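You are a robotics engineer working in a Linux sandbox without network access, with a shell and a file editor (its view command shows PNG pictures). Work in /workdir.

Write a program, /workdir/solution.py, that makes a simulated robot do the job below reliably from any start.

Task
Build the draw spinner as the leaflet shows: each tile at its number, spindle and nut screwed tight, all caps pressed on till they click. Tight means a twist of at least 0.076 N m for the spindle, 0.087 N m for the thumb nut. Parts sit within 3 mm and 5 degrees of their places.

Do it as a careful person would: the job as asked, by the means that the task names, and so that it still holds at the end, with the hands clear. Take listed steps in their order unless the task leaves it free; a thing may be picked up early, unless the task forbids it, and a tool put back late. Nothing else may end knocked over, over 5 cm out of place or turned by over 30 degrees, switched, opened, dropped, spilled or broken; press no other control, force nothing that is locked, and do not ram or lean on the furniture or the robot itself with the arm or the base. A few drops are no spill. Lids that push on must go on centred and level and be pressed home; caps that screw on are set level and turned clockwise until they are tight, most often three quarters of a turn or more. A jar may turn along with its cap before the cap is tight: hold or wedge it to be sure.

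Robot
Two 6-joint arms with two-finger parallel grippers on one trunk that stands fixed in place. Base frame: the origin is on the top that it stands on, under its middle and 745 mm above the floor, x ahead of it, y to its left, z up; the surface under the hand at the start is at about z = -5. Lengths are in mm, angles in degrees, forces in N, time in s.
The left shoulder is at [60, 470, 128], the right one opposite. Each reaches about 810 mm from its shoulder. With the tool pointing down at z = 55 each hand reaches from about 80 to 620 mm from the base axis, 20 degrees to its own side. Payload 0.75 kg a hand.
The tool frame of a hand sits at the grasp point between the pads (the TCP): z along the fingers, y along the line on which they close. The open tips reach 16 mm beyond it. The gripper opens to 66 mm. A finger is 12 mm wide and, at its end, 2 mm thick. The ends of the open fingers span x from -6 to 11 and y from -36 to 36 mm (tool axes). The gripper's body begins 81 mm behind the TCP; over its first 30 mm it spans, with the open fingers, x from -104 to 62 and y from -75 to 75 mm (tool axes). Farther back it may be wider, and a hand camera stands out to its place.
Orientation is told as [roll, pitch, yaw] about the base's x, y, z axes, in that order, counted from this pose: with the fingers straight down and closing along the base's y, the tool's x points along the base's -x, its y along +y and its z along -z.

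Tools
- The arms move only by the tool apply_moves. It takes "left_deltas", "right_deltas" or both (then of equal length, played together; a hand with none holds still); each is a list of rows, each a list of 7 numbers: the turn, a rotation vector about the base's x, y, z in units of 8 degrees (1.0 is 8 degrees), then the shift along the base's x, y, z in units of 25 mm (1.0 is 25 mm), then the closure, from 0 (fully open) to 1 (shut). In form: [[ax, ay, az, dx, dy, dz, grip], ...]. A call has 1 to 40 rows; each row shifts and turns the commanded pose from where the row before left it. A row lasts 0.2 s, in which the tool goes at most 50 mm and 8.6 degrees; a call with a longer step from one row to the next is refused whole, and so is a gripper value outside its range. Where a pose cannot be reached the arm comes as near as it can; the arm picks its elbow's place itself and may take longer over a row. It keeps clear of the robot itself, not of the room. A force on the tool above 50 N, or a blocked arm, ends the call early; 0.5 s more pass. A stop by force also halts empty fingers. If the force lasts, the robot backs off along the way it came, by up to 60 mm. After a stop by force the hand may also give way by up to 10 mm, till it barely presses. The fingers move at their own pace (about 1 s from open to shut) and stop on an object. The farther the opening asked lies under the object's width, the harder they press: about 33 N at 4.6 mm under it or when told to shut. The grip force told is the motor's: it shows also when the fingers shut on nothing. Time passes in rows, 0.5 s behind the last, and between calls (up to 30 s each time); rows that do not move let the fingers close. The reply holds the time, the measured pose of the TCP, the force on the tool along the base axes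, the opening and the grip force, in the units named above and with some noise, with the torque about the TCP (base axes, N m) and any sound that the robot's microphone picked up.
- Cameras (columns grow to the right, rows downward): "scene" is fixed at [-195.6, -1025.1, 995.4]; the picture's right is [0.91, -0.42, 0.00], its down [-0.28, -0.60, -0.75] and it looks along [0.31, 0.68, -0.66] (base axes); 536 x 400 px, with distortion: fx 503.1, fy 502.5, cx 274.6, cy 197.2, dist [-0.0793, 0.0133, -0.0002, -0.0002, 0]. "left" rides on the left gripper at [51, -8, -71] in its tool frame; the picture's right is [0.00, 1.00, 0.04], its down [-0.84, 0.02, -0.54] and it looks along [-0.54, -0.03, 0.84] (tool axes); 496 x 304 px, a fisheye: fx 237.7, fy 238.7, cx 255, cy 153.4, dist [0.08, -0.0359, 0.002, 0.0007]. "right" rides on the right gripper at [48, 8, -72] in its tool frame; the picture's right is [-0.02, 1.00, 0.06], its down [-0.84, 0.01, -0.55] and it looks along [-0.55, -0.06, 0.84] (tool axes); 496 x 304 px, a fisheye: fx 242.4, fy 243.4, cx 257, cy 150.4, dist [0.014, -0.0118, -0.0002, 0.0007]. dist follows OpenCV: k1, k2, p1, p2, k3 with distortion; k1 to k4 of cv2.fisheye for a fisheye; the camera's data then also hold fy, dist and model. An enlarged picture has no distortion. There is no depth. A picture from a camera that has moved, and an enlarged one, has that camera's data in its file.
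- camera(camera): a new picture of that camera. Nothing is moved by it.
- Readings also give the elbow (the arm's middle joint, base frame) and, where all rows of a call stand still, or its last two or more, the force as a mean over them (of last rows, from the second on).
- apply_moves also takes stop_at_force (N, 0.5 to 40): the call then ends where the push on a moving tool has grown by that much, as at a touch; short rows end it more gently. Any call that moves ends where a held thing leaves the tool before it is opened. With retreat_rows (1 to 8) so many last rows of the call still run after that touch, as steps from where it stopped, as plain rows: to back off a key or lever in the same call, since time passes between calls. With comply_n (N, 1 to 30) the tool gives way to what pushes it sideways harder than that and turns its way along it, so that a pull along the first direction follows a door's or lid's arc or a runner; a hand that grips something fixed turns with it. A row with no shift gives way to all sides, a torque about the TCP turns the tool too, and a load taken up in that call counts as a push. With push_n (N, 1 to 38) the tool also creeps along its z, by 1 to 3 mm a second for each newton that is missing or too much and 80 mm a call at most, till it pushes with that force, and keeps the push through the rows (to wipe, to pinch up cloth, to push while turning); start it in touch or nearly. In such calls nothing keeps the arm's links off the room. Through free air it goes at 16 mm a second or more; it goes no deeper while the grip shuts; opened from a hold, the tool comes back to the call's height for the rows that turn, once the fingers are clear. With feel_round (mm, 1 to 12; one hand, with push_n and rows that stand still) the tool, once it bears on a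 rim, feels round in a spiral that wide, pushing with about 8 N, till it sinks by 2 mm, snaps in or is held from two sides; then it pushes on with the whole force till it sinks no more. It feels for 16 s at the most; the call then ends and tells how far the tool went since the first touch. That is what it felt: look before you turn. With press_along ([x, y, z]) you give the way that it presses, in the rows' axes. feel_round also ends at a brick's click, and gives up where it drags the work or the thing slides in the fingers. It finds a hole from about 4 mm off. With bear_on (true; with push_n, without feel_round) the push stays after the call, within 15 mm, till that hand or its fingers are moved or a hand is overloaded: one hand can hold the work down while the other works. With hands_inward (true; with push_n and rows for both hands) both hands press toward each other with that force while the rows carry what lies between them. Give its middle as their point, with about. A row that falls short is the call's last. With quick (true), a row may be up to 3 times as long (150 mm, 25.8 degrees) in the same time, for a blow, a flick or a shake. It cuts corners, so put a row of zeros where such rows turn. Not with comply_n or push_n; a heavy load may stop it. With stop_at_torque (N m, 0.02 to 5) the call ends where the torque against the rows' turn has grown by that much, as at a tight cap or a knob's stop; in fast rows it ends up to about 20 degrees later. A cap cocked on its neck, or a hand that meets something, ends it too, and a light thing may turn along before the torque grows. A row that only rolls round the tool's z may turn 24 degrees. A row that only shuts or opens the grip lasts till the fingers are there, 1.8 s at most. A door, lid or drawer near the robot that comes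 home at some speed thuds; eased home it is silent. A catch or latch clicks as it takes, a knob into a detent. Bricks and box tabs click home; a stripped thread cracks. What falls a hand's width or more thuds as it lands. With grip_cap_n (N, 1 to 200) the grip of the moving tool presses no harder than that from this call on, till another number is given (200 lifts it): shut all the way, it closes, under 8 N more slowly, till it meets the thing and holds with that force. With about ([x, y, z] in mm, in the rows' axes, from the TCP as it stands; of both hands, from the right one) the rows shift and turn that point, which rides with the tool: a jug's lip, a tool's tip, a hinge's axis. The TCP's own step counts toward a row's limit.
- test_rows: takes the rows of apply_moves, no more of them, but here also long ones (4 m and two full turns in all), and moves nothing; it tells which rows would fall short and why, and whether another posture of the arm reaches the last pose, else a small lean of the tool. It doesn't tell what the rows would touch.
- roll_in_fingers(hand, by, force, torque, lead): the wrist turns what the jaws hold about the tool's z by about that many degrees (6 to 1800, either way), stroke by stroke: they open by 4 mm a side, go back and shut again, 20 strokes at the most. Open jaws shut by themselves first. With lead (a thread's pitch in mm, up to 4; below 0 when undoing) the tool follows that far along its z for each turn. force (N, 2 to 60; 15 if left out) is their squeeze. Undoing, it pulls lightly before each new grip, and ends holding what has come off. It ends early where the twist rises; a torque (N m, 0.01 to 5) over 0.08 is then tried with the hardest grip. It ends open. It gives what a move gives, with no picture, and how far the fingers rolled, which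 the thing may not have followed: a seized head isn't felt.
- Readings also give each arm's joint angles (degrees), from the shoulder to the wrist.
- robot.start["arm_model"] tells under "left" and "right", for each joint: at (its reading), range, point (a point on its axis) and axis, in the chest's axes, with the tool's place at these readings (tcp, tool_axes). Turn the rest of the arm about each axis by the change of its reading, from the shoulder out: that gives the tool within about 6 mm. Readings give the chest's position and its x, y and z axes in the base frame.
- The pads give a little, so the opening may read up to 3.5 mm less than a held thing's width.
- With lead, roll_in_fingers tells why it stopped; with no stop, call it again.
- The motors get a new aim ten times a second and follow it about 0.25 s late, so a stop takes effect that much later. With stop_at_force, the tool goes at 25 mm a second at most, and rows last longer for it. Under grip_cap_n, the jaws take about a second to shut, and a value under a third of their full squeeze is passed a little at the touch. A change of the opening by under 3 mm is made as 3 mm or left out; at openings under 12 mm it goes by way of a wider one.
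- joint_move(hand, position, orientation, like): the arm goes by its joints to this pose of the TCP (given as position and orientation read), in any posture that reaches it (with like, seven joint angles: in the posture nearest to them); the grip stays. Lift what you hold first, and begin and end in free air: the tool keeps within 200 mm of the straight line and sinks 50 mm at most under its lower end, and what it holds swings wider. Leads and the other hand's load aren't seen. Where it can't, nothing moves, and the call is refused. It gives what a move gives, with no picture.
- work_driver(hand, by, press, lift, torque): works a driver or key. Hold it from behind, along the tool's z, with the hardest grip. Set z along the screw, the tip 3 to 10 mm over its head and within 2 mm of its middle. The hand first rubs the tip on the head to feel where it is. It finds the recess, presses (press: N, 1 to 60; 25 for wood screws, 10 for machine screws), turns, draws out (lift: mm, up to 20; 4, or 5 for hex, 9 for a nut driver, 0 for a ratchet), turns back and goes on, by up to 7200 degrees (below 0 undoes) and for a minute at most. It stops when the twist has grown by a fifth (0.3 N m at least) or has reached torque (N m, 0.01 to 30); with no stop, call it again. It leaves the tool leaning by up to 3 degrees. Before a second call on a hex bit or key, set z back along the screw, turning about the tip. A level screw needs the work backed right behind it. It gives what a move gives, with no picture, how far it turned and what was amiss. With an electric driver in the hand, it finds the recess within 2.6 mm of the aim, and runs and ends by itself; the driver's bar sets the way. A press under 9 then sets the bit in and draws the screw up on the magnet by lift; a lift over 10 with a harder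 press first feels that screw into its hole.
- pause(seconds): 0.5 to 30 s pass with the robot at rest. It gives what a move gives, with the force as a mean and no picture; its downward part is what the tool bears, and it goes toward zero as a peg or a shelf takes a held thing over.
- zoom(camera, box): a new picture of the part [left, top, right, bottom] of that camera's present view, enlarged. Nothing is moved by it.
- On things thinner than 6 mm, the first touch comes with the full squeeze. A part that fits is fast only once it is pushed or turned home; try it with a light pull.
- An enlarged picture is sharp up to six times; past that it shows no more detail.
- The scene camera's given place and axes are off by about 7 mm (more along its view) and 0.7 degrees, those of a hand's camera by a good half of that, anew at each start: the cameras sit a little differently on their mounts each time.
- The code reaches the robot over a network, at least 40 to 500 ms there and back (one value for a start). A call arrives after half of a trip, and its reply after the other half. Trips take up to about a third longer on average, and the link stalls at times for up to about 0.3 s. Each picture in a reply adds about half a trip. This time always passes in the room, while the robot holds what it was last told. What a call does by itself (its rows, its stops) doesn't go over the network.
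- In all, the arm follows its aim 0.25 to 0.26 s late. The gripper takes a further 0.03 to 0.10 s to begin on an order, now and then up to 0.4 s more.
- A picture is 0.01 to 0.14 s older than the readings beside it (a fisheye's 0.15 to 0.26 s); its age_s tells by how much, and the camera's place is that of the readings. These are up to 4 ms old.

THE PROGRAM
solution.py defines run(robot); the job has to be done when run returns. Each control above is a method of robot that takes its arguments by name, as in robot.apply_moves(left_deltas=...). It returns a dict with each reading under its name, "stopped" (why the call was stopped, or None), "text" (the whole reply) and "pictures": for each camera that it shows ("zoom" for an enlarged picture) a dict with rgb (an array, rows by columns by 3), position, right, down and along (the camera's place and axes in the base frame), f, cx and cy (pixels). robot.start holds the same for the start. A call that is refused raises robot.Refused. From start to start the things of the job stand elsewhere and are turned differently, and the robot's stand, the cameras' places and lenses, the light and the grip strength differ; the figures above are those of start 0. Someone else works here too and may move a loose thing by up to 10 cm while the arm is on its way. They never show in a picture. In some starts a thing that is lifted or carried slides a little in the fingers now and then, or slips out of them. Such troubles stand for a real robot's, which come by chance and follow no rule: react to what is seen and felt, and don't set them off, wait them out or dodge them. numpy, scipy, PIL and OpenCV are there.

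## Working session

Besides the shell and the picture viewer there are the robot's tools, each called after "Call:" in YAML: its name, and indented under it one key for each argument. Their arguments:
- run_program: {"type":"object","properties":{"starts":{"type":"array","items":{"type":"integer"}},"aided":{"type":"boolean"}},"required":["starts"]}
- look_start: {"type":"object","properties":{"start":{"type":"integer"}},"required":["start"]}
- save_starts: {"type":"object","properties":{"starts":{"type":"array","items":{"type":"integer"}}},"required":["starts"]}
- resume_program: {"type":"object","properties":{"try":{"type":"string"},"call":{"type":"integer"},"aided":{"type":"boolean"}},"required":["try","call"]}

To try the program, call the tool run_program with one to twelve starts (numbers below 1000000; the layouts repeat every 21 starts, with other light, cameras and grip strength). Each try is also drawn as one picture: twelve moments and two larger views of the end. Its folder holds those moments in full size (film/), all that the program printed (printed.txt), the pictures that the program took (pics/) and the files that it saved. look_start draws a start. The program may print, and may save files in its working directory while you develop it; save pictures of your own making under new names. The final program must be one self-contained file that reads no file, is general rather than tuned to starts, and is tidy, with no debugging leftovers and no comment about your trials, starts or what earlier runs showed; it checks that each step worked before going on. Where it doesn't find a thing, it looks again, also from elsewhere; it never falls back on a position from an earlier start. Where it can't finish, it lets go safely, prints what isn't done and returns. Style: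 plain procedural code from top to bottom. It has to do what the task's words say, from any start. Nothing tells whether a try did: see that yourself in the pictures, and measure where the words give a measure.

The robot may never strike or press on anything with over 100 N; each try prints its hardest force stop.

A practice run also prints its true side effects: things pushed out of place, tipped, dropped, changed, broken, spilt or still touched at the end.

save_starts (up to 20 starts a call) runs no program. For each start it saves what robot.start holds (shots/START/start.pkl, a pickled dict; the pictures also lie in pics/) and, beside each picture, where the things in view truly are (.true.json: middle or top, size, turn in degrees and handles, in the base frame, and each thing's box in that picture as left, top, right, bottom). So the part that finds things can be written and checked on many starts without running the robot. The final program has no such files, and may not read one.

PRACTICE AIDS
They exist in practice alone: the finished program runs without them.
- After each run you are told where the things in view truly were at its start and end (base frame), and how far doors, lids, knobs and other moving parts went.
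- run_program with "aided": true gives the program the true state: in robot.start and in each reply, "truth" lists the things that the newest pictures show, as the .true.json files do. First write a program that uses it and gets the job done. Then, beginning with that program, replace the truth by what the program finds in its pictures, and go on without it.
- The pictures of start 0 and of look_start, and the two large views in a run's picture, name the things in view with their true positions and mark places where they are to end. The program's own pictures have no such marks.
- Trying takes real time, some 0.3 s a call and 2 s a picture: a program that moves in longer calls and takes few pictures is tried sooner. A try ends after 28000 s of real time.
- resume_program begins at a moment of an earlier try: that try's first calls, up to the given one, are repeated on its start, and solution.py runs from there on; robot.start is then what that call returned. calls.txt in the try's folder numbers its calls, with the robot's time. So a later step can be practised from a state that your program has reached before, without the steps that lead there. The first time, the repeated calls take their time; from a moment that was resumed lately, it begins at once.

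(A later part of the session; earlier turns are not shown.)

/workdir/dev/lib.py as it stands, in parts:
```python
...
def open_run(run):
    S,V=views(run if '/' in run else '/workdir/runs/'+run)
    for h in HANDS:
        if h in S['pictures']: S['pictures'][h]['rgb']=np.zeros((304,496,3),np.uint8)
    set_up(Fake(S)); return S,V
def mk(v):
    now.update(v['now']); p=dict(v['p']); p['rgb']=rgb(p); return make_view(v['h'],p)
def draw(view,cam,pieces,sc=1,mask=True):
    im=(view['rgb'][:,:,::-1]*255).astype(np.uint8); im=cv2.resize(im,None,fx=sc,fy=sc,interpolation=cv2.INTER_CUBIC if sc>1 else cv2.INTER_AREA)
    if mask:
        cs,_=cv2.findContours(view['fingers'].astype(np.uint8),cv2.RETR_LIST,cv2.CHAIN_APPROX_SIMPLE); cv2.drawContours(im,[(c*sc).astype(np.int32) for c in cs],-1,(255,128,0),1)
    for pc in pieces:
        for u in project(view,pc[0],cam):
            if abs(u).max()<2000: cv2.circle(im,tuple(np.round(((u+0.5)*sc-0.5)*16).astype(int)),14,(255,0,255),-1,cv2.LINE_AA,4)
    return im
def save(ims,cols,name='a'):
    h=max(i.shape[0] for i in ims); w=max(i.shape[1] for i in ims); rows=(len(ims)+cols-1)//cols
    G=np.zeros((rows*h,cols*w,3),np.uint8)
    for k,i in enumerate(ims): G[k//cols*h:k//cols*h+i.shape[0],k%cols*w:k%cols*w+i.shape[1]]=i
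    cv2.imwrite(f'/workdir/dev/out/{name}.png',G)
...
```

```bash
cd /workdir && ls -la . src dev runs && cat src/00_head.py src/10_kin.py
```

```text
.:
total 40
drwxr-xr-x  8 agent agent 4096 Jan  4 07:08 .
drwxr-xr-x 22 root  root  4096 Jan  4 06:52 ..
drwxr-xr-x  3 agent agent 4096 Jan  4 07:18 dev
drwxr-xr-x  2 agent agent 4096 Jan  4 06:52 pics
drwxr-xr-x 25 agent agent 4096 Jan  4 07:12 runs
drwxr-xr-x 23 agent agent 4096 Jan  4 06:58 shots
-rw-r--r--  1 agent agent 5974 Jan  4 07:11 solution.py
drwxr-xr-x  2 agent agent 4096 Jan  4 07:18 src
drwxr-xr-x  3 agent agent 4096 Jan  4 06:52 start0

dev:
total 92
drwxr-xr-x 3 agent agent 4096 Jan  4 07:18 .
drwxr-xr-x 8 agent agent 4096 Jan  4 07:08 ..
-rw-r--r-- 1 agent agent 2041 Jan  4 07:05 a1.py
-rw-r--r-- 1 agent agent 3764 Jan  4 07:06 a2.py
-rw-r--r-- 1 agent agent 2127 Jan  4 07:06 a3.py
-rw-r--r-- 1 agent agent 1677 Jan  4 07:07 a4.py
-rw-r--r-- 1 agent agent  880 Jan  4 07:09 a5.py
-rw-r--r-- 1 agent agent 1086 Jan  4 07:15 a6.py
-rw-r--r-- 1 agent agent 1999 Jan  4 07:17 b1.py
-rw-r--r-- 1 agent agent 1322 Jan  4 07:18 b2.py
-rw-r--r-- 1 agent agent 1496 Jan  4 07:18 b3.py
-rw-r--r-- 1 agent agent 1477 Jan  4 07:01 ex1.py
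-rw-r--r-- 1 agent agent  929 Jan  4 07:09 ex2.py
-rw-r--r-- 1 agent agent 3913 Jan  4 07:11 ex3.py
-rw-r--r-- 1 agent agent  760 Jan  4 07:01 ex_common.py
-rw-r--r-- 1 agent agent  597 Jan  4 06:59 grid.py
-rw-r--r-- 1 agent agent 1281 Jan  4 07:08 kin0.py
-rw-r--r-- 1 agent agent 1455 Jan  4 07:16 lib.py
-rw-r--r-- 1 agent agent  464 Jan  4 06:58 mont.py
drwxr-xr-x 2 agent agent 4096 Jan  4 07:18 out
-rw-r--r-- 1 agent agent  780 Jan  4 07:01 rec.py
-rw-r--r-- 1 agent agent  847 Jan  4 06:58 truths.py
-rw-r--r-- 1 agent agent 1436 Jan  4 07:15 util.py

runs:
total 100
drwxr-xr-x 25 agent agent 4096 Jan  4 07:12 .
drwxr-xr-x  8 agent agent 4096 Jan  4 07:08 ..
drwxr-xr-x  3 agent agent 4096 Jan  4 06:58 003_start1
drwxr-xr-x  4 agent agent 4096 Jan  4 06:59 004_start16
drwxr-xr-x  4 agent agent 4096 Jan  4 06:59 004_start3
drwxr-xr-x  4 agent agent 4096 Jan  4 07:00 005_start0
drwxr-xr-x  4 agent agent 4096 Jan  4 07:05 006_start19
drwxr-xr-x  4 agent agent 4096 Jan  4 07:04 006_start40
drwxr-xr-x  4 agent agent 4096 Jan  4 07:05 006_start61
drwxr-xr-x  4 agent agent 4096 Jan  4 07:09 007_start19
drwxr-xr-x  4 agent agent 4096 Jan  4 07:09 007_start29
drwxr-xr-x  4 agent agent 4096 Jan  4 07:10 008_start19
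drwxr-xr-x  4 agent agent 4096 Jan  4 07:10 008_start29
drwxr-xr-x  4 agent agent 4096 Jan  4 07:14 009_start0
drwxr-xr-x  4 agent agent 4096 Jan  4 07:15 009_start1
drwxr-xr-x  4 agent agent 4096 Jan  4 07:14 009_start10
drwxr-xr-x  4 agent agent 4096 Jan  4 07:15 009_start11
drwxr-xr-x  4 agent agent 4096 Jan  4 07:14 009_start2
drwxr-xr-x  4 agent agent 4096 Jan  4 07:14 009_start3
drwxr-xr-x  4 agent agent 4096 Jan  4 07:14 009_start4
drwxr-xr-x  4 agent agent 4096 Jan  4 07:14 009_start5
drwxr-xr-x  4 agent agent 4096 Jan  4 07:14 009_start6
drwxr-xr-x  4 agent agent 4096 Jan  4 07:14 009_start7
drwxr-xr-x  4 agent agent 4096 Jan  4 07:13 009_start8
drwxr-xr-x  4 agent agent 4096 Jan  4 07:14 009_start9

src:
total 36
drwxr-xr-x 2 agent agent 4096 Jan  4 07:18 .
drwxr-xr-x 8 agent agent 4096 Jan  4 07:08 ..
-rw-r--r-- 1 agent agent  455 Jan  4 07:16 00_head.py
-rw-r--r-- 1 agent agent 4609 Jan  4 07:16 10_kin.py
-rw-r--r-- 1 agent agent 7459 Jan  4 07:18 30_see.py
-rw-r--r-- 1 agent agent 4508 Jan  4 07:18 40_base.py
"""Builds the draw spinner: tiles, stud caps, spindle, bearing, arrow, spacer, thumb nut, end cap.

Lengths are in mm, angles in degrees, forces in N. A pose is a 4 x 4 matrix. A part's frame lies in
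the middle of its underside, on the axis of its hole. The base's frame lies in the middle of its
top face, with x toward the number 1.
"""
import itertools

import cv2
import numpy as np
from scipy import ndimage
from scipy.optimize import least_squares

# ---------------------------------------------------------------- the arms

HANDS = ("left", "right")
SIDE = {"left": 1, "right": -1}
UPPER_ARM, FOREARM, HAND_LENGTH = 305.9, 300.0, 199.75
FULL_OPENING = 66.0
TIP = 16.0                                              # the fingertips beyond the TCP
PLAY = np.array([0.2, 0.42, 0.42, 0.15, 0.15, 0.15])    # lag at which each joint breaks loose
DOWN = np.diag([-1.0, 1.0, -1.0])
LINK_TO_TOOL = np.array([[0, 0, 1.0], [0, 1, 0], [-1, 0, 0]])

now = {}                                # the newest readings
arms = {hand: {} for hand in HANDS}     # calibration and motor aim of each arm
table = {}                              # what has been seen on the table


class Trouble(Exception):
    """A step did not work."""


def rot(axis, angle):
    c, s = np.cos(np.radians(angle)), np.sin(np.radians(angle))
    return np.array({"x": [[1, 0, 0], [0, c, -s], [0, s, c]],
                     "y": [[c, 0, s], [0, 1, 0], [-s, 0, c]],
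                     "z": [[c, -s, 0], [s, c, 0], [0, 0, 1]]}[axis])


def pose(rotation=np.eye(3), position=(0, 0, 0)):
    result = np.eye(4)
    result[:3, :3], result[:3, 3] = rotation, position
    return result


def shift(x=0.0, y=0.0, z=0.0):
    return pose(position=(x, y, z))


def nudge(x):
    """The pose of a rotation vector followed by a shift."""
    return pose(cv2.Rodrigues(np.radians(np.array(x[:3], float)))[0], x[3:6])


def inverse(frame):
    return pose(frame[:3, :3].T, -frame[:3, :3].T @ frame[:3, 3])


def apply(frame, points):
    return np.asarray(points, float) @ frame[:3, :3].T + frame[:3, 3]


def turn_between(start, end):
    """The rotation vector from one pose to another that is less than a half turn away."""
    m = end[:3, :3] @ start[:3, :3].T
    axis = np.array([m[2, 1] - m[1, 2], m[0, 2] - m[2, 0], m[1, 0] - m[0, 1]]) / 2
    sine = np.linalg.norm(axis) + 1e-12
    return axis / sine * np.degrees(np.arctan2(sine, (np.trace(m) - 1) / 2))


def heading(vector):
    return np.degrees(np.arctan2(vector[1], vector[0]))


def forward(hand, q):
    """The tool pose at these joint angles: waist, shoulder, elbow, forearm, wrist, roll."""
    upper = rot("z", q[0]) @ rot("y", -q[1])
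    fore = upper @ rot("y", q[2])
    last = fore @ rot("x", q[3]) @ rot("y", q[4]) @ rot("x", q[5])
    reach = upper[:, 0] * UPPER_ARM + fore[:, 0] * FOREARM + last[:, 0] * HAND_LENGTH
    return pose(last @ LINK_TO_TOOL, arms[hand]["shoulder"] + reach)


def shoulder_and_elbow(out, up):
    cosine = (out ** 2 + up ** 2 - UPPER_ARM ** 2 - FOREARM ** 2) / (2 * UPPER_ARM * FOREARM)
    bend = np.arccos(np.clip(cosine, -1, 1))
    inner = np.arctan2(FOREARM * np.sin(bend), UPPER_ARM + FOREARM * np.cos(bend))
    return np.degrees(np.arctan2(up, out) + inner), np.degrees(bend)


def backward(hand, tool):
    """The joint angles of a tool pose, with the elbow up."""
    wrist = tool[:3, 3] - tool[:3, 2] * HAND_LENGTH - arms[hand]["shoulder"]
    waist = heading(wrist)
    lift, bend = shoulder_and_elbow(np.hypot(*wrist[:2]), wrist[2])
    m = (rot("z", waist) @ rot("y", bend - lift)).T @ tool[:3, :3] @ LINK_TO_TOOL.T
    return np.array([waist, lift, bend, heading((-m[2, 0], m[1, 0])),
                     np.degrees(np.arccos(np.clip(m[0, 0], -1, 1))), heading((m[0, 2], m[0, 1]))])


def read_pose(hand):
    roll, pitch, yaw = now[hand + "_orientation"]
    return pose(rot("z", yaw) @ rot("y", pitch) @ rot("x", roll) @ DOWN, now[hand + "_position"])


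def joints(hand):
    return backward(hand, read_pose(hand))


def tool_pose(hand, q=None):
    """Where the fingers truly are when the motors read q."""
    q = joints(hand) if q is None else q
    return forward(hand, q + arms[hand]["offsets"]) @ arms[hand]["flange"]


def joints_for(hand, tool):
    """What the motors read when the fingers truly are at this pose."""
    return backward(hand, tool @ inverse(arms[hand]["flange"])) - arms[hand]["offsets"]


def camera_pose(picture):
    u, _, v = np.linalg.svd(np.array([picture["right"], picture["down"], picture["along"]]).T)
    return pose(u @ v, picture["position"])


def set_up(robot):
    now.clear()
    now.update(robot.start)
    table.clear()
    for hand in HANDS:
        lens = robot.start["pictures"][hand]
        mount = inverse(read_pose(hand)) @ camera_pose(lens)
        shoulder = np.add(now["arm_model"][hand]["point"][1], now["chest position"])
        arms[hand] = dict(shoulder=shoulder, lens=lens, told_mount=mount, mount=mount,
                          flange=np.eye(4), offsets=np.zeros(6), closure=0.0)
        arms[hand]["aim"] = joints(hand)
```

```bash
cd /workdir && cat src/30_see.py src/40_base.py
```

```text
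# ---------------------------------------------------------------- pictures and outlines

def make_view(hand, picture):
    arm = arms[hand]
    q = backward(hand, camera_pose(picture) @ inverse(arm["told_mount"]))
    view = dict(hand=hand, q=q, f=picture["f"], opening=now[hand + "_width"],
                middle=np.array([picture["cx"], picture["cy"]]) - 0.5,
                rgb=picture["rgb"].astype(np.float32) / 255)
    return locate_view(view)


def locate_view(view):
    """Gives the view its camera pose and its finger mask by the present calibration."""
    mount = arms[view["hand"]]["mount"]
    view["tool"] = tool_pose(view["hand"], view["q"])
    view["camera"] = view["tool"] @ mount
    mask = np.zeros(view["rgb"].shape[:2], np.uint8)
    for side in (1, -1):
        for piece in FINGER_PIECES:
            corners = (piece + [0, view["opening"] / 2, 0]) * [1, side, 1]
            hull = cv2.convexHull(np.round(project(view, corners, mount)).astype(np.int32))
            cv2.fillConvexPoly(mask, hull, 1)
    view["fingers"] = mask > 0
    return view


def look(robot, hand, slope, half):
    """An enlarged picture round a line of sight; both are tangents of angles in the camera."""
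    lens = arms[hand]["lens"]
    rows, columns = lens["rgb"].shape[:2]
    matrix = np.array([[lens["f"], 0, lens["cx"]], [0, lens["fy"], lens["cy"]], [0, 0, 1]])

    def box(x):
        corners = [x[0] - x[2], x[1] - x[2] / 4, x[0] + x[2], x[1] + x[2] / 4]
        return np.clip(corners, [0, 0, 12, 12], [columns - 12, rows - 12, columns, rows])

    def misfit(x):
        corners = box(x)[[0, 1, 2, 1, 0, 3, 2, 3]].reshape(1, 4, 2)
        seen = cv2.fisheye.undistortPoints(corners, matrix, np.array(lens["dist"], float))[0]
        seen = np.clip(seen, -4, 4)
        return np.r_[(seen.max(0) + seen.min(0)) / 2 - slope, np.ptp(seen, axis=0).max() / 2 - half]

    x = least_squares(misfit, [columns / 2, rows / 2, 60], diff_step=1e-3,
                      bounds=([0, 0, 30], [columns, rows, columns / 2])).x
    reply = robot.zoom(camera=hand, box=[int(round(v)) for v in box(x)])
    return make_view(hand, reply["pictures"]["zoom"])


def look_at(robot, hand, point, radius):
    """An enlarged picture that shows a ball round a point of the room."""
    seen = apply(inverse(tool_pose(hand) @ arms[hand]["mount"]), point)
    depth = max(seen[2], 30.0)
    return look(robot, hand, seen[:2] / depth, radius * np.linalg.norm(seen) / depth ** 2)


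def project(view, points, camera=None):
    camera = view["camera"] if camera is None else camera
    seen = (np.asarray(points, float) - camera[:3, 3]) @ camera[:3, :3]
    return seen[..., :2] / np.maximum(seen[..., 2:], 1.0) * view["f"] + view["middle"]


def sample(image, pixels, outside=np.nan):
    """The image's values at an array (rows by columns by 2) of pixels."""
    pixels = np.clip(pixels, -9, 9999).astype(np.float32)
    return cv2.remap(image, pixels, None, cv2.INTER_LINEAR, borderValue=(outside,) * 4)


def masked(view, image):
    image = image.copy()
    image[view["fingers"]] = np.nan
    return image


def pixels_and_normals(view, camera, points, tangents):
    pixels = project(view, points, camera)
    along = project(view, points + 0.1 * tangents, camera) - pixels
    along /= np.linalg.norm(along, axis=-1, keepdims=True) + 1e-9
    return pixels, np.stack([-along[..., 1], along[..., 0]], -1)


def find_edges(image, pixels, normals, reach):
    """The edge across each pixel: a fall of a plain image, any change of a colour image.

    Returns its offset along the normal, its strength and whether the place can be seen."""
    steps = np.arange(-reach - 2.5, reach + 2.6, 0.5)
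    profile = sample(image, pixels[:, None] + steps[None, :, None] * normals[:, None])
    slope = -2 * ndimage.gaussian_filter1d(profile, 1.6, axis=1, order=1, mode="nearest",
                                           truncate=2.5)
    if slope.ndim == 3:
        slope = np.linalg.norm(slope, axis=2)
    hidden = np.isnan(slope)
    slope = np.nan_to_num(slope)
    best = (slope * np.exp(-0.5 * (steps / (1.2 * reach)) ** 2))[:, 4:-4].argmax(1) + 4
    each = np.arange(len(best))
    before, peak, after = slope[each, best - 1], slope[each, best], slope[each, best + 1]
    fine = np.clip(0.5 * (before - after) / np.minimum(before - 2 * peak + after, -1e-9), -1, 1)
    visible = ~(hidden[each, best - 1] | hidden[each, best + 1] | hidden[:, len(steps) // 2])
    return steps[best] + 0.5 * fine, np.where(peak >= np.maximum(before, after), peak, 0), visible


def fit_outline(views, outline, camera_at, x, spread, reaches):
    """Adjusts x until a thing's outline lies on the edges in the views.

    camera_at(view, x) is the camera's pose in the thing's frame. outline(view, eye) lists the
    outline's pieces as (points, tangents, image, least strength). spread is the likely size of x.
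    Returns x and, for each piece, its numbers of matched, of visible and of all points."""
    x, spread = np.array(x, float), np.array(spread, float)
    for reach in reaches:
        matches, counts = [], []
        for view in views:
            camera = camera_at(view, x)
            found = []
            for points, tangents, image, least in outline(view, camera[:3, 3]):
                pixels, normals = pixels_and_normals(view, camera, points, tangents)
                offset, strength, visible = find_edges(image, pixels, normals, reach)
                good = visible & (strength > least)
                found.append(np.c_[points, pixels + offset[:, None] * normals, normals][good])
                counts.append(((good & (abs(offset) < 1.2)).sum(), visible.sum(), len(points)))
            matches.append((view, np.vstack(found)))
        noise = 0.15 + reach / 8

        def misfit(x):
            errors = np.concatenate([((project(view, m[:, :3], camera_at(view, x)) - m[:, 3:5])
                                      * m[:, 5:]).sum(1) for view, m in matches]) / noise
            return np.r_[np.sign(errors) * np.sqrt(np.log1p(errors ** 2)) / 2, x / spread]

        x = least_squares(misfit, x, x_scale=spread, max_nfev=12).x
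    return x, np.array(counts)


def segment(start, end, count):
    """Points and tangents along a straight edge, without its corners."""
    start, end = np.array(start, float), np.array(end, float)
    points = start + np.linspace(0, 1, count + 2)[1:-1, None] * (end - start)
    return points, np.tile((end - start) / np.linalg.norm(end - start), (count, 1))


def circle(radius, z, count=48):
    a = np.linspace(0, 2 * np.pi, count, endpoint=False)
    return (np.c_[radius * np.cos(a), radius * np.sin(a), np.full(count, z)],
            np.c_[-np.sin(a), np.cos(a), np.zeros(count)])


def joined(pieces):
    return tuple(np.vstack(column) for column in zip(*pieces))


def from_above(view, image, frame, xs, ys):
    """The image redrawn on a grid in a frame's xy plane: rows follow xs, columns follow ys."""
    x, y = np.meshgrid(xs, ys, indexing="ij")
    return sample(image, project(view, np.dstack([x, y, 0 * x]), inverse(frame) @ view["camera"]))


def balanced(view):
    """The picture divided by the table's colour, with the fingers left out."""
    rgb = view["rgb"]
    some = rgb[::4, ::4][~view["fingers"][::4, ::4]]
    grey = some[(some.min(1) > 0.3) & (np.ptp(some, axis=1) < 0.2 * some.max(1))]
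    return masked(view, rgb / (np.median(grey, axis=0) if len(grey) > 50 else np.float32(0.7)))


# ---------------------------------------------------------------- the base

BASE_RADIUS, BASE_ROUNDING, BASE_HEIGHT = 120.0, 3.8, 24.0
LABEL_CIRCLE, LABEL_WIDTH, LABEL_HEIGHT = 106.0, 30.2, 16.2
STUD_CIRCLE, STUD_HEIGHT, THREAD_HEIGHT = 79.7, 23.0, 9.0


def place_frame(number):
    """The base's frame, turned so that x points at this number."""
    return pose(rot("z", -72 * (number - 1)))


def label_edges():
    near, far = LABEL_CIRCLE - LABEL_HEIGHT / 2, LABEL_CIRCLE + LABEL_HEIGHT / 2
    side = LABEL_WIDTH / 2
    points, tangents = joined([segment((far, 2 - side, 0), (far, side - 2, 0), 9),
                               segment((far - 2, side, 0), (near + 2, side, 0), 5),
                               segment((near, side - 2, 0), (near, 2 - side, 0), 9),
                               segment((near + 2, -side, 0), (far - 2, -side, 0), 5)])
    return joined([(apply(place_frame(n), points), apply(place_frame(n), tangents))
                   for n in range(1, 6)])


def rim_edges(eye):
    """The line along which the rounded rim stands against the table."""
    outward, tangents = circle(1.0, 0.0, 120)
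    core = outward * (BASE_RADIUS - BASE_ROUNDING) - [0, 0, BASE_ROUNDING]
    out, up = ((eye - core) * outward).sum(1), eye[2] + BASE_ROUNDING
    angle = np.arctan2(up, out) - np.arccos(np.minimum(BASE_ROUNDING / np.hypot(out, up), 1))
    points = core + BASE_ROUNDING * (np.cos(angle)[:, None] * outward
                                     + np.sin(angle)[:, None] * [0, 0, 1])
    return points[angle > 0], tangents[angle > 0]


def fit_base(view, guess, reaches, with_labels=True):
    """The base's pose in this view and how many points of its rim and labels match."""
    wood = masked(view, view["rgb"][..., 0] - 2 * view["rgb"][..., 2])
    white = masked(view, view["rgb"][..., 2])
    labels = [(*label_edges(), white, 0.06)] if with_labels else []
    x, counts = fit_outline([view], lambda _, eye: [(*rim_edges(eye), wood, 0.04)] + labels,
                            lambda _, x: inverse(guess @ nudge(x)) @ view["camera"],
                            np.zeros(6), [2, 2, 4, 12, 12, 8], reaches)
    return guess @ nudge(x), counts


def digit_image(number):
    image = np.zeros((120, 120), np.float32)
    cv2.putText(image, str(number), (20, 104), cv2.FONT_HERSHEY_SIMPLEX, 4.2, 1, 14)
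    return cv2.GaussianBlur(cv2.resize(image, (24, 24), interpolation=cv2.INTER_AREA), (0, 0), 1.5)


def read_labels(view, base):
    """For each label, counted from the one on the pose's x axis, its likeness to each digit."""
    likeness = np.zeros((5, 5))
    grid = np.linspace(-5.75, 5.75, 24)
    white = masked(view, view["rgb"][..., 2])
    for k in range(5):
        patch = from_above(view, white, base @ place_frame(k + 1), LABEL_CIRCLE + grid, grid)
        if not np.isnan(patch).any() and patch.std() > 0.03:
            ink = -cv2.GaussianBlur(patch, (0, 0), 1.0).ravel()
            likeness[k] = [np.corrcoef(ink, digit_image(n).ravel())[0, 1] for n in range(1, 6)]
    return likeness


def find_base(view, height):
    """Searches a wide view for the base and reads its numbers. Returns its pose or None."""
    xs, ys = np.arange(-30, 650, 3.0), np.arange(-420, 420, 3.0)
    red, green, blue = np.moveaxis(from_above(view, balanced(view), shift(z=height), xs, ys), 2, 0)
    wood = ((red > 1.2 * green) & (red < 2.1 * green) & (green > 1.1 * blue)).astype(np.float32)
    grey = ((blue > 0.8 * red) & (blue < 1.2 * red) & (blue > 0.6)).astype(np.float32)
    radius = 3 * np.hypot(*np.mgrid[-46:47, -46:47])
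    score = cv2.filter2D(wood - grey, -1, (radius < 118) * 1.0 - (abs(radius - 130) < 8),
                         borderType=cv2.BORDER_CONSTANT)
    i, j = np.unravel_index(score.argmax(), score.shape)
    base, _ = fit_base(view, shift(xs[i], ys[j], height), (14, 7, 3), with_labels=False)
    ring = np.stack([circle(LABEL_CIRCLE + d, 0, 360)[0] for d in (-6, 0, 6)])
    white = sample(masked(view, view["rgb"][..., 2]), project(view, apply(base, ring)))
    white = np.nan_to_num(white).reshape(15, 72).sum(0)
    base = base @ pose(rot("z", ndimage.uniform_filter1d(white, 16, mode="wrap").argmax()))
    base, counts = fit_base(view, base, (5, 3, 2, 2))
    likeness = read_labels(view, base)
    scores = np.array([np.trace(np.roll(likeness, -k, axis=0)) for k in range(5)])
    if counts[0, 0] < 35 or counts[1, 0] < 50 or np.diff(np.sort(scores))[-1] < 0.4:
        return None
    return base @ place_frame(scores.argmax() + 1)
```

```bash
cd /workdir && cat dev/rec.py dev/util.py dev/lib.py dev/ex3.py dev/truths.py dev/grid.py
```

```text
# ---- development recorder (not part of the final program) ----
import pickle as _pk, time as _tm
class Rec:
    def __init__(s, robot):
        s._r=robot; s.start=robot.start; s.Refused=robot.Refused; s.n=0; s.t0=_tm.time()
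        s.f=open('log.pkl','wb'); s._put('start',{},robot.start)
    def _put(s,name,kw,r):
        d=dict(r); d['pictures']={c:{k:v for k,v in p.items() if k!='rgb'} for c,p in r.get('pictures',{}).items()}
        _pk.dump((s.n,name,kw,d,_tm.time()-s.t0),s.f); s.f.flush()
    def note(s,name,**kw):
        _pk.dump((s.n,'note:'+name,kw,{},_tm.time()-s.t0),s.f); s.f.flush()
    def __getattr__(s,name):
        fn=getattr(s._r,name)
        def call(**kw):
            s.n+=1
            r=fn(**kw); s._put(name,kw,r); return r
        return call
import pickle, numpy as np, cv2, glob, os
from scipy.spatial.transform import Rotation as Rot
np.set_printoptions(precision=2,suppress=True,linewidth=200)
def load(run):
    if not os.path.isdir(run): run=glob.glob(f'/workdir/runs/{run}*')[0]
    out=[]
    with open(run+'/log.pkl','rb') as f:
        while True:
            try: out.append(pickle.load(f))
            except EOFError: break
    import json
    files=sorted(glob.glob(run+'/pics/*.json'),key=lambda f:int(os.path.basename(f).split('_')[0]))
    meta=[(f,json.load(open(f))) for f in files if 'true' not in f]
    for n,name,kw,r,t in out:
        for c,p in r.get('pictures',{}).items():
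            for k,(f,m) in enumerate(meta):
                if f.endswith(c+'.json') and np.allclose(m['position'],p['position']) and m['f']==p['f'] and m['cx']==p['cx']:
                    p['file']=f[:-4]+'png'; del meta[k]; break
    return out
def rgb(p): return cv2.imread(p['file'])[:,:,::-1].copy()
def views(run):
    "zoom pictures with the readings before them and the note after them"
    L=load(run); out=[]; now={}
    for i,(n,name,kw,r,t) in enumerate(L):
        if 'time' in r: now=r
        if name=='zoom':
            nx=L[i+1] if i+1<len(L) else (0,'',{})
            out.append(dict(p=r['pictures']['zoom'],h=kw['camera'],box=kw['box'],now=now,tag=nx[1][5:] if nx[1].startswith('note:') else '',note=nx[2],n=n,truth=r.get('truth')))
    return L[0][3],out
import glob as _g
from util import *
for _f in sorted(_g.glob('/workdir/src/*.py')): exec(compile(open(_f).read(),_f,'exec'))
class Fake:
    def __init__(s,start): s.start=start
def open_run(run):
    S,V=views(run if '/' in run else '/workdir/runs/'+run)
    for h in HANDS:
        if h in S['pictures']: S['pictures'][h]['rgb']=np.zeros((304,496,3),np.uint8)
    set_up(Fake(S)); return S,V
def mk(v):
    now.update(v['now']); p=dict(v['p']); p['rgb']=rgb(p); return make_view(v['h'],p)
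def draw(view,cam,pieces,sc=1,mask=True):
    im=(view['rgb'][:,:,::-1]*255).astype(np.uint8); im=cv2.resize(im,None,fx=sc,fy=sc,interpolation=cv2.INTER_CUBIC if sc>1 else cv2.INTER_AREA)
    if mask:
        cs,_=cv2.findContours(view['fingers'].astype(np.uint8),cv2.RETR_LIST,cv2.CHAIN_APPROX_SIMPLE); cv2.drawContours(im,[(c*sc).astype(np.int32) for c in cs],-1,(255,128,0),1)
    for pc in pieces:
        for u in project(view,pc[0],cam):
            if abs(u).max()<2000: cv2.circle(im,tuple(np.round(((u+0.5)*sc-0.5)*16).astype(int)),14,(255,0,255),-1,cv2.LINE_AA,4)
    return im
def save(ims,cols,name='a'):
    h=max(i.shape[0] for i in ims); w=max(i.shape[1] for i in ims); rows=(len(ims)+cols-1)//cols
    G=np.zeros((rows*h,cols*w,3),np.uint8)
    for k,i in enumerate(ims): G[k//cols*h:k//cols*h+i.shape[0],k%cols*w:k%cols*w+i.shape[1]]=i
    cv2.imwrite(f'/workdir/dev/out/{name}.png',G)
def six(T): return np.r_[turn_between(np.eye(4),T),T[:3,3]]

PLAY=np.array([0.22,0.55,0.5,0.2,0.12,0.2])
NOW={}; AIM={}; GRIP={'left':0.,'right':0.}
def joints(h): return ik(h,read(NOW,h))
def to_cyl(h,q):
    r=UPPER*np.cos(np.radians(q[1]))+FORE*np.cos(np.radians(q[1]-q[2])); z=UPPER*np.sin(np.radians(q[1]))+FORE*np.sin(np.radians(q[1]-q[2]))
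    return np.array([q[0],r,z,q[3],q[4]+q[2]-q[1],q[5]])
def from_cyl(h,u):
    d=np.hypot(u[1],u[2]); bend=np.arccos(np.clip((d*d-UPPER**2-FORE**2)/(2*UPPER*FORE),-1,1))
    up=np.degrees(np.arctan2(u[2],u[1])+np.arctan2(FORE*np.sin(bend),UPPER+FORE*np.cos(bend))); bend=np.degrees(bend)
    return np.array([u[0],up,bend,u[3],u[4]-bend+up,u[5]])
def move(robot,goals,step=40,tag=None):
    n=1
    while True:
        rows={}; aims={}
        for h,T in goals.items():
            q0=joints(h); q1=ik(h,T); a,b=to_cyl(h,q0),to_cyl(h,q1)
            qs=np.array([from_cyl(h,a+(b-a)*k/n) for k in range(n+1)])
            cs=[AIM[h]]+[q+PLAY*np.clip((q-p)*n/0.1,-1,1) for p,q in zip(qs,qs[1:])]
            Ts=[fk(h,c) for c in cs]; aims[h]=cs[-1]
            rows[h]=np.array([(*Rot.from_matrix(b[:3,:3]@a[:3,:3].T).as_rotvec(degrees=True)/8,*(b[:3,3]-a[:3,3])/25,GRIP[h]) for a,b in zip(Ts,Ts[1:])])
        if all(np.linalg.norm(r[:,:3],axis=1).max()<1.05 and np.linalg.norm(r[:,3:6],axis=1).max()*25<step for r in rows.values()): break
        n+=1
    q0={h:joints(h) for h in goals}
    NOW.update(robot.apply_moves(**{h+'_deltas':r.tolist() for h,r in rows.items()}))
    for h in goals:
        q=joints(h); e=np.clip(aims[h]-q,-PLAY,PLAY); want=aims[h]-ik(h,goals[h])
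        moved=(abs(q-q0[h])>0.25)
        robot.note('move',h=h,goal=goals[h],tag=tag,aim0=AIM[h],aim=aims[h],q0=q0[h],q=q)
        AIM[h]=q+np.where(moved,want,e)
def run(robot):
    robot=Rec(robot); NOW.update(robot.start); H=('left','right'); S={'left':1,'right':-1}
    truth=robot.start['truth']; truth=truth['things'] if isinstance(truth,dict) else truth
    for h in H: AIM[h]=joints(h)
    move(robot,{h:pose(DOWN,[*NOW[h+'_position'][:2],250]) for h in H})
    for x,y,z in ((200,270,260),(330,480,260),(470,330,260)):
        move(robot,{h:pose(DOWN,[x,y*S[h],z]) for h in H}); NOW.update(robot.pause(seconds=0.5))
        for h in H:
            for box in ([40,0,262,150],[234,0,456,150]): robot.zoom(camera=h,box=box); robot.note('survey')
        if x==330:
            for g in (0.7,0.35,0):
                NOW.update(robot.apply_moves(left_deltas=[[0]*6+[g]],right_deltas=[[0]*6+[g]])); NOW.update(robot.pause(seconds=0.5))
                for h in H: robot.zoom(camera=h,box=[135,60,365,220]); robot.note('fingers')
    for h in H:
        s=S[h]
        for x,y,z,yaw in ((320,110,230,0),(290,80,160,-60),(260,50,150,-130),(260,50,150,30)):
            move(robot,{h:pose(rot('z',yaw*s)@DOWN,[x,y*s,z])}); NOW.update(robot.pause(seconds=0.5))
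            robot.zoom(camera=h,box=[20,0,476,304]); robot.note('base')
        for t in sorted(truth,key=lambda t:np.arctan2(470-abs(t['centre'][1]),t['centre'][0]-60),reverse=True):
            c=np.array(t['centre']); d=c[:2]-SHOULDER[h][:2]
            if c[1]*s<0 or not 190<np.linalg.norm(d)<530 or (c[0]>400 and abs(c[1])<370) or 'base' in t['name']: continue
            az=np.degrees(np.arctan2(d[1],d[0])); yaw=(t['yaw']-az+90)%180-90+az
            T=pose(rot('z',yaw)@DOWN,[c[0],c[1],130]); move(robot,{h:T})
            if not any(u['name']=='spindle' and u['tilt']==0 and np.hypot(*(np.array(u['centre'])-c)[:2])<90 for u in truth):
                U=T.copy(); U[2,3]=t['foot_top_z'][0]+80; move(robot,{h:U},tag=0)
                if 'cap' in t['name']:
                    for k in (1,2,3): move(robot,{h:U},tag=k)
            NOW.update(robot.pause(seconds=0.5))
            robot.zoom(camera=h,box=[135,20,365,180] if max(t['size'])>50 else [180,30,320,160]); robot.note('close',thing=t)
            move(robot,{h:T})
        move(robot,{h:pose(DOWN,[330,400*s,260])})
import json,collections,numpy as np
allt={}
for s in range(21):
    th={}
    for c in ('scene','left','right'):
        for t in json.load(open(f'shots/{s}/pics/000_{c}.true.json'))['things']:
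            th[(t['name'],tuple(t['centre']))]=t
    allt[s]=list(th.values())
if __name__=='__main__':
    by=collections.defaultdict(list)
    for s,l in allt.items():
        for t in l: by[t['name']].append((s,t))
    print({s:len(l) for s,l in allt.items()})
    for n,l in by.items():
        c=np.array([t['centre'] for s,t in l])
        print(n,len(l),c.min(0),c.max(0),collections.Counter((tuple(t['size']),t['tilt']) for s,t in l), set(k for s,t in l for k in t))
    for s,t in by['spindle']: print(s,t['centre'],t['yaw'],t['tilt'],t['foot_top_z'])
    for s,t in by['spinner arrow']: print(s,t['centre'],t['yaw'],t['tilt'],t['foot_top_z'])
import sys,cv2,numpy as np,os
out=sys.argv[1]; cols=int(sys.argv[2]); files=sys.argv[3:]
sc=float(os.environ.get('SC',1))
ims=[cv2.imread(f) for f in files]
ims=[cv2.resize(i,None,fx=sc,fy=sc,interpolation=cv2.INTER_AREA if sc<1 else cv2.INTER_CUBIC) for i in ims]
h=max(i.shape[0] for i in ims); w=max(i.shape[1] for i in ims)
rows=(len(ims)+cols-1)//cols
G=np.zeros((rows*h,cols*w,3),np.uint8)
for k,(i,f) in enumerate(zip(ims,files)):
    cv2.putText(i,os.path.basename(f)[:-4],(3,12),0,0.4,(0,255,255),1)
    G[k//cols*h:k//cols*h+i.shape[0],k%cols*w:k%cols*w+i.shape[1]]=i
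cv2.imwrite(out,G)
```

```bash
cd /workdir && cat dev/b1.py dev/b3.py
```

```text
import lib
from lib import *
lib.FINGER_PIECES=[]
def finger(g,w,side):
    a,kf,sl,m,th,dw=g[:6]; y=w/2+dw; kn=kf
    pcs=[segment((a+kn*26,y+th+m*26,16-26),(a,y+th,16),14),segment((a,y,16),(-a,y,16),6),segment((-a,y,16),(-a-kf*45,y+45*sl,16-45),20),segment((a,y+th,16),(a,y,16),1)]
    P,t=joined(pcs); return P*[1,side,1],t*[1,side,1]*side
g=np.array([5.5,0.25,0.05,0.4,1.5,-0.4,0])
data=[]
for st in range(12):
    S,V=open_run(f'009_start{st}')
    for h in HANDS:
        vs=[mk(v) for v in V if v['tag']=='fingers' and v['h']==h]
        for v in vs: v['dark']=-np.minimum(v['rgb'].mean(2),0.6); del v['fingers']; v['rgb']=v['rgb'] if st==7 else None
        data.append([vs,arms[h]['told_mount'],np.zeros(6)])
for it in range(3):
    M=[]
    for d in data:
        vs,mount,x=d
        ol=lambda v,eye:[(*finger(g,v['opening'],s),v['dark'],0.03) for s in (1,-1)]
        x,c=fit_outline(vs,ol,lambda v,x:mount@nudge(x),x,[.5]*3+[6]*3,(50,30,15,8,4) if it==0 else (8,4,2)); d[2]=x
        m=[]
        for v in vs:
            for s in (1,-1):
                P,t=finger(g,v['opening'],s); px,n=pixels_and_normals(v,mount@nudge(x),P,t); o,stg,vis=find_edges(v['dark'],px,n,8 if it==0 else 3); m.append((v,s,px+o[:,None]*n,n,vis&(stg>0.03)))
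        M.append(m)
    def res(z):
        out=[]
        for k,(d,m) in enumerate(zip(data,M)):
            x=z[7+6*k:13+6*k]; cam=d[1]@nudge(x)
            out+=[(((project(v,finger(z,v['opening'],s)[0],cam)-q)*n).sum(1)[ok]+z[6])/0.5 for v,s,q,n,ok in m]+[x/([.4]*3+[4]*3)]
        return np.concatenate(out+[[z[6]/0.02]])
    s=least_squares(res,np.r_[g,np.concatenate([d[2] for d in data])],loss='soft_l1',max_nfev=8,x_scale='jac'); g=s.x[:7]
    for k,d in enumerate(data): d[2]=s.x[7+6*k:13+6*k]
    print(np.round(g,4).tolist(),np.median(abs(s.fun))*1.48*.5)
X=np.array([d[2] for d in data]); print(X.mean(0), X.std(0))
save([draw(v,d[1]@nudge(d[2]),[finger(g,v['opening'],s) for s in (1,-1)],1,False) for d in data[14:15] for v in d[0]],3)
import lib
from lib import *
lib.FINGER_PIECES=[np.array([(x*s,y,z) for s in(1,-1) for x,y,z in((8,-2.5,18),(8,4.5,18),(22,2,-35),(22,30,-35))]),np.array([(x*s,y,z) for s in(1,-1) for x,y,z in((22,2,-35),(24,55,-30),(26,4,-70),(26,55,-70))])]
OB={}
for st in range(12):
    S,V=open_run(f'009_start{st}'); obs=[]
    for v in V:
        if v['tag']=='base':
            w=mk(v); B=find_base(w,19)
            if B is None: print(st,v['h'],'none'); continue
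            B,c=fit_base(w,B,(2,)); lk=read_labels(w,B); sc=np.sort([np.trace(np.roll(lk,-k,axis=0)) for k in range(5)])
            obs.append((v['h'],w['q'],inverse(w['camera'])@B,B,c[:,0],sc[-1]-sc[-2]))
    B0=obs[0][3]; P=circle(100,0,4)[0]
    def res(x):
        B=pose(rot('z',x[3]),x[:3]); o=[]
        for h,q,C,*_ in obs:
            y=x[4:15] if h=='left' else x[15:]
            cam=forward(h,q+np.r_[y[6:],0])@nudge(y[:6])@arms[h]['told_mount']
            o.append((apply(cam@C,P)-apply(B,P)).ravel()/0.3)
        return np.r_[np.concatenate(o),x[4:]/([.5,.5,4,3,3,3,1,1,1,1,1]*2)]
    s=least_squares(res,np.r_[B0[:3,3],heading(B0[:,0]),np.zeros(22)])
    tz=S['truth'][0]['foot_top_z'][0] if isinstance(S['truth'],list) else S['truth']['things'][0]['foot_top_z'][0]
    print(st,len(obs),'B',s.x[:4],'h %.1f'%(s.x[2]-tz),'rms %.2f'%(s.fun[:-22].std()*.3),'min',np.min([o[4] for o in obs],0),'%.1f'%min(o[5] for o in obs)); print('    L',s.x[4:15],'R',s.x[15:])
    OB[st]=(s.x,obs)
pickle.dump(OB,open('out/ob.pkl','wb'))
```

```bash
cd /workdir/dev && cat > c0.py <<'E'
import lib
from lib import *
lib.FINGER_PIECES=[]
S,V=open_run('009_start3')
print([(v['tag'],v['h'],v['note'].get('thing',{}).get('name')) for v in V])
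print(S['truth'][0] if isinstance(S['truth'],list) else S['truth'])
ims=[draw(mk(v),None,[],0.8,False) for v in V if v['tag'] in('close',)][:12]+[draw(mk(v),None,[],0.8,False) for v in V if v['tag'] in('base','fingers')][4:8]
save(ims,4)
E
python3 c0.py
```

```text
[('survey', 'left', None), ('survey', 'left', None), ('survey', 'right', None), ('survey', 'right', None), ('survey', 'left', None), ('survey', 'left', None), ('survey', 'right', None), ('survey', 'right', None), ('fingers', 'left', None), ('fingers', 'right', None), ('fingers', 'left', None), ('fingers', 'right', None), ('fingers', 'left', None), ('fingers', 'right', None), ('survey', 'left', None), ('survey', 'left', None), ('survey', 'right', None), ('survey', 'right', None), ('base', 'left', None), ('base', 'left', None), ('base', 'left', None), ('base', 'left', None), ('close', 'left', 'green team tile'), ('close', 'left', 'yellow team tile'), ('close', 'left', 'blue team tile'), ('close', 'left', 'red team tile'), ('base', 'right', None), ('base', 'right', None), ('base', 'right', None), ('base', 'right', None), ('close', 'right', 'brass stud cap'), ('close', 'right', 'spinner arrow'), ('close', 'right', 'brass stud cap'), ('close', 'right', 'brass stud cap'), ('close', 'right', 'thumb nut'), ('close', 'right', 'brass stud cap'), ('close', 'right', 'brass stud cap')]
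{'name': 'yellow team tile', 'centre': [256.0, 333.0, 1.0], 'size': [106.0, 56.0, 14.0], 'yaw': -147.0, 'tilt': 0, 'foot_top_z': [-6.0, 8.0]}
```

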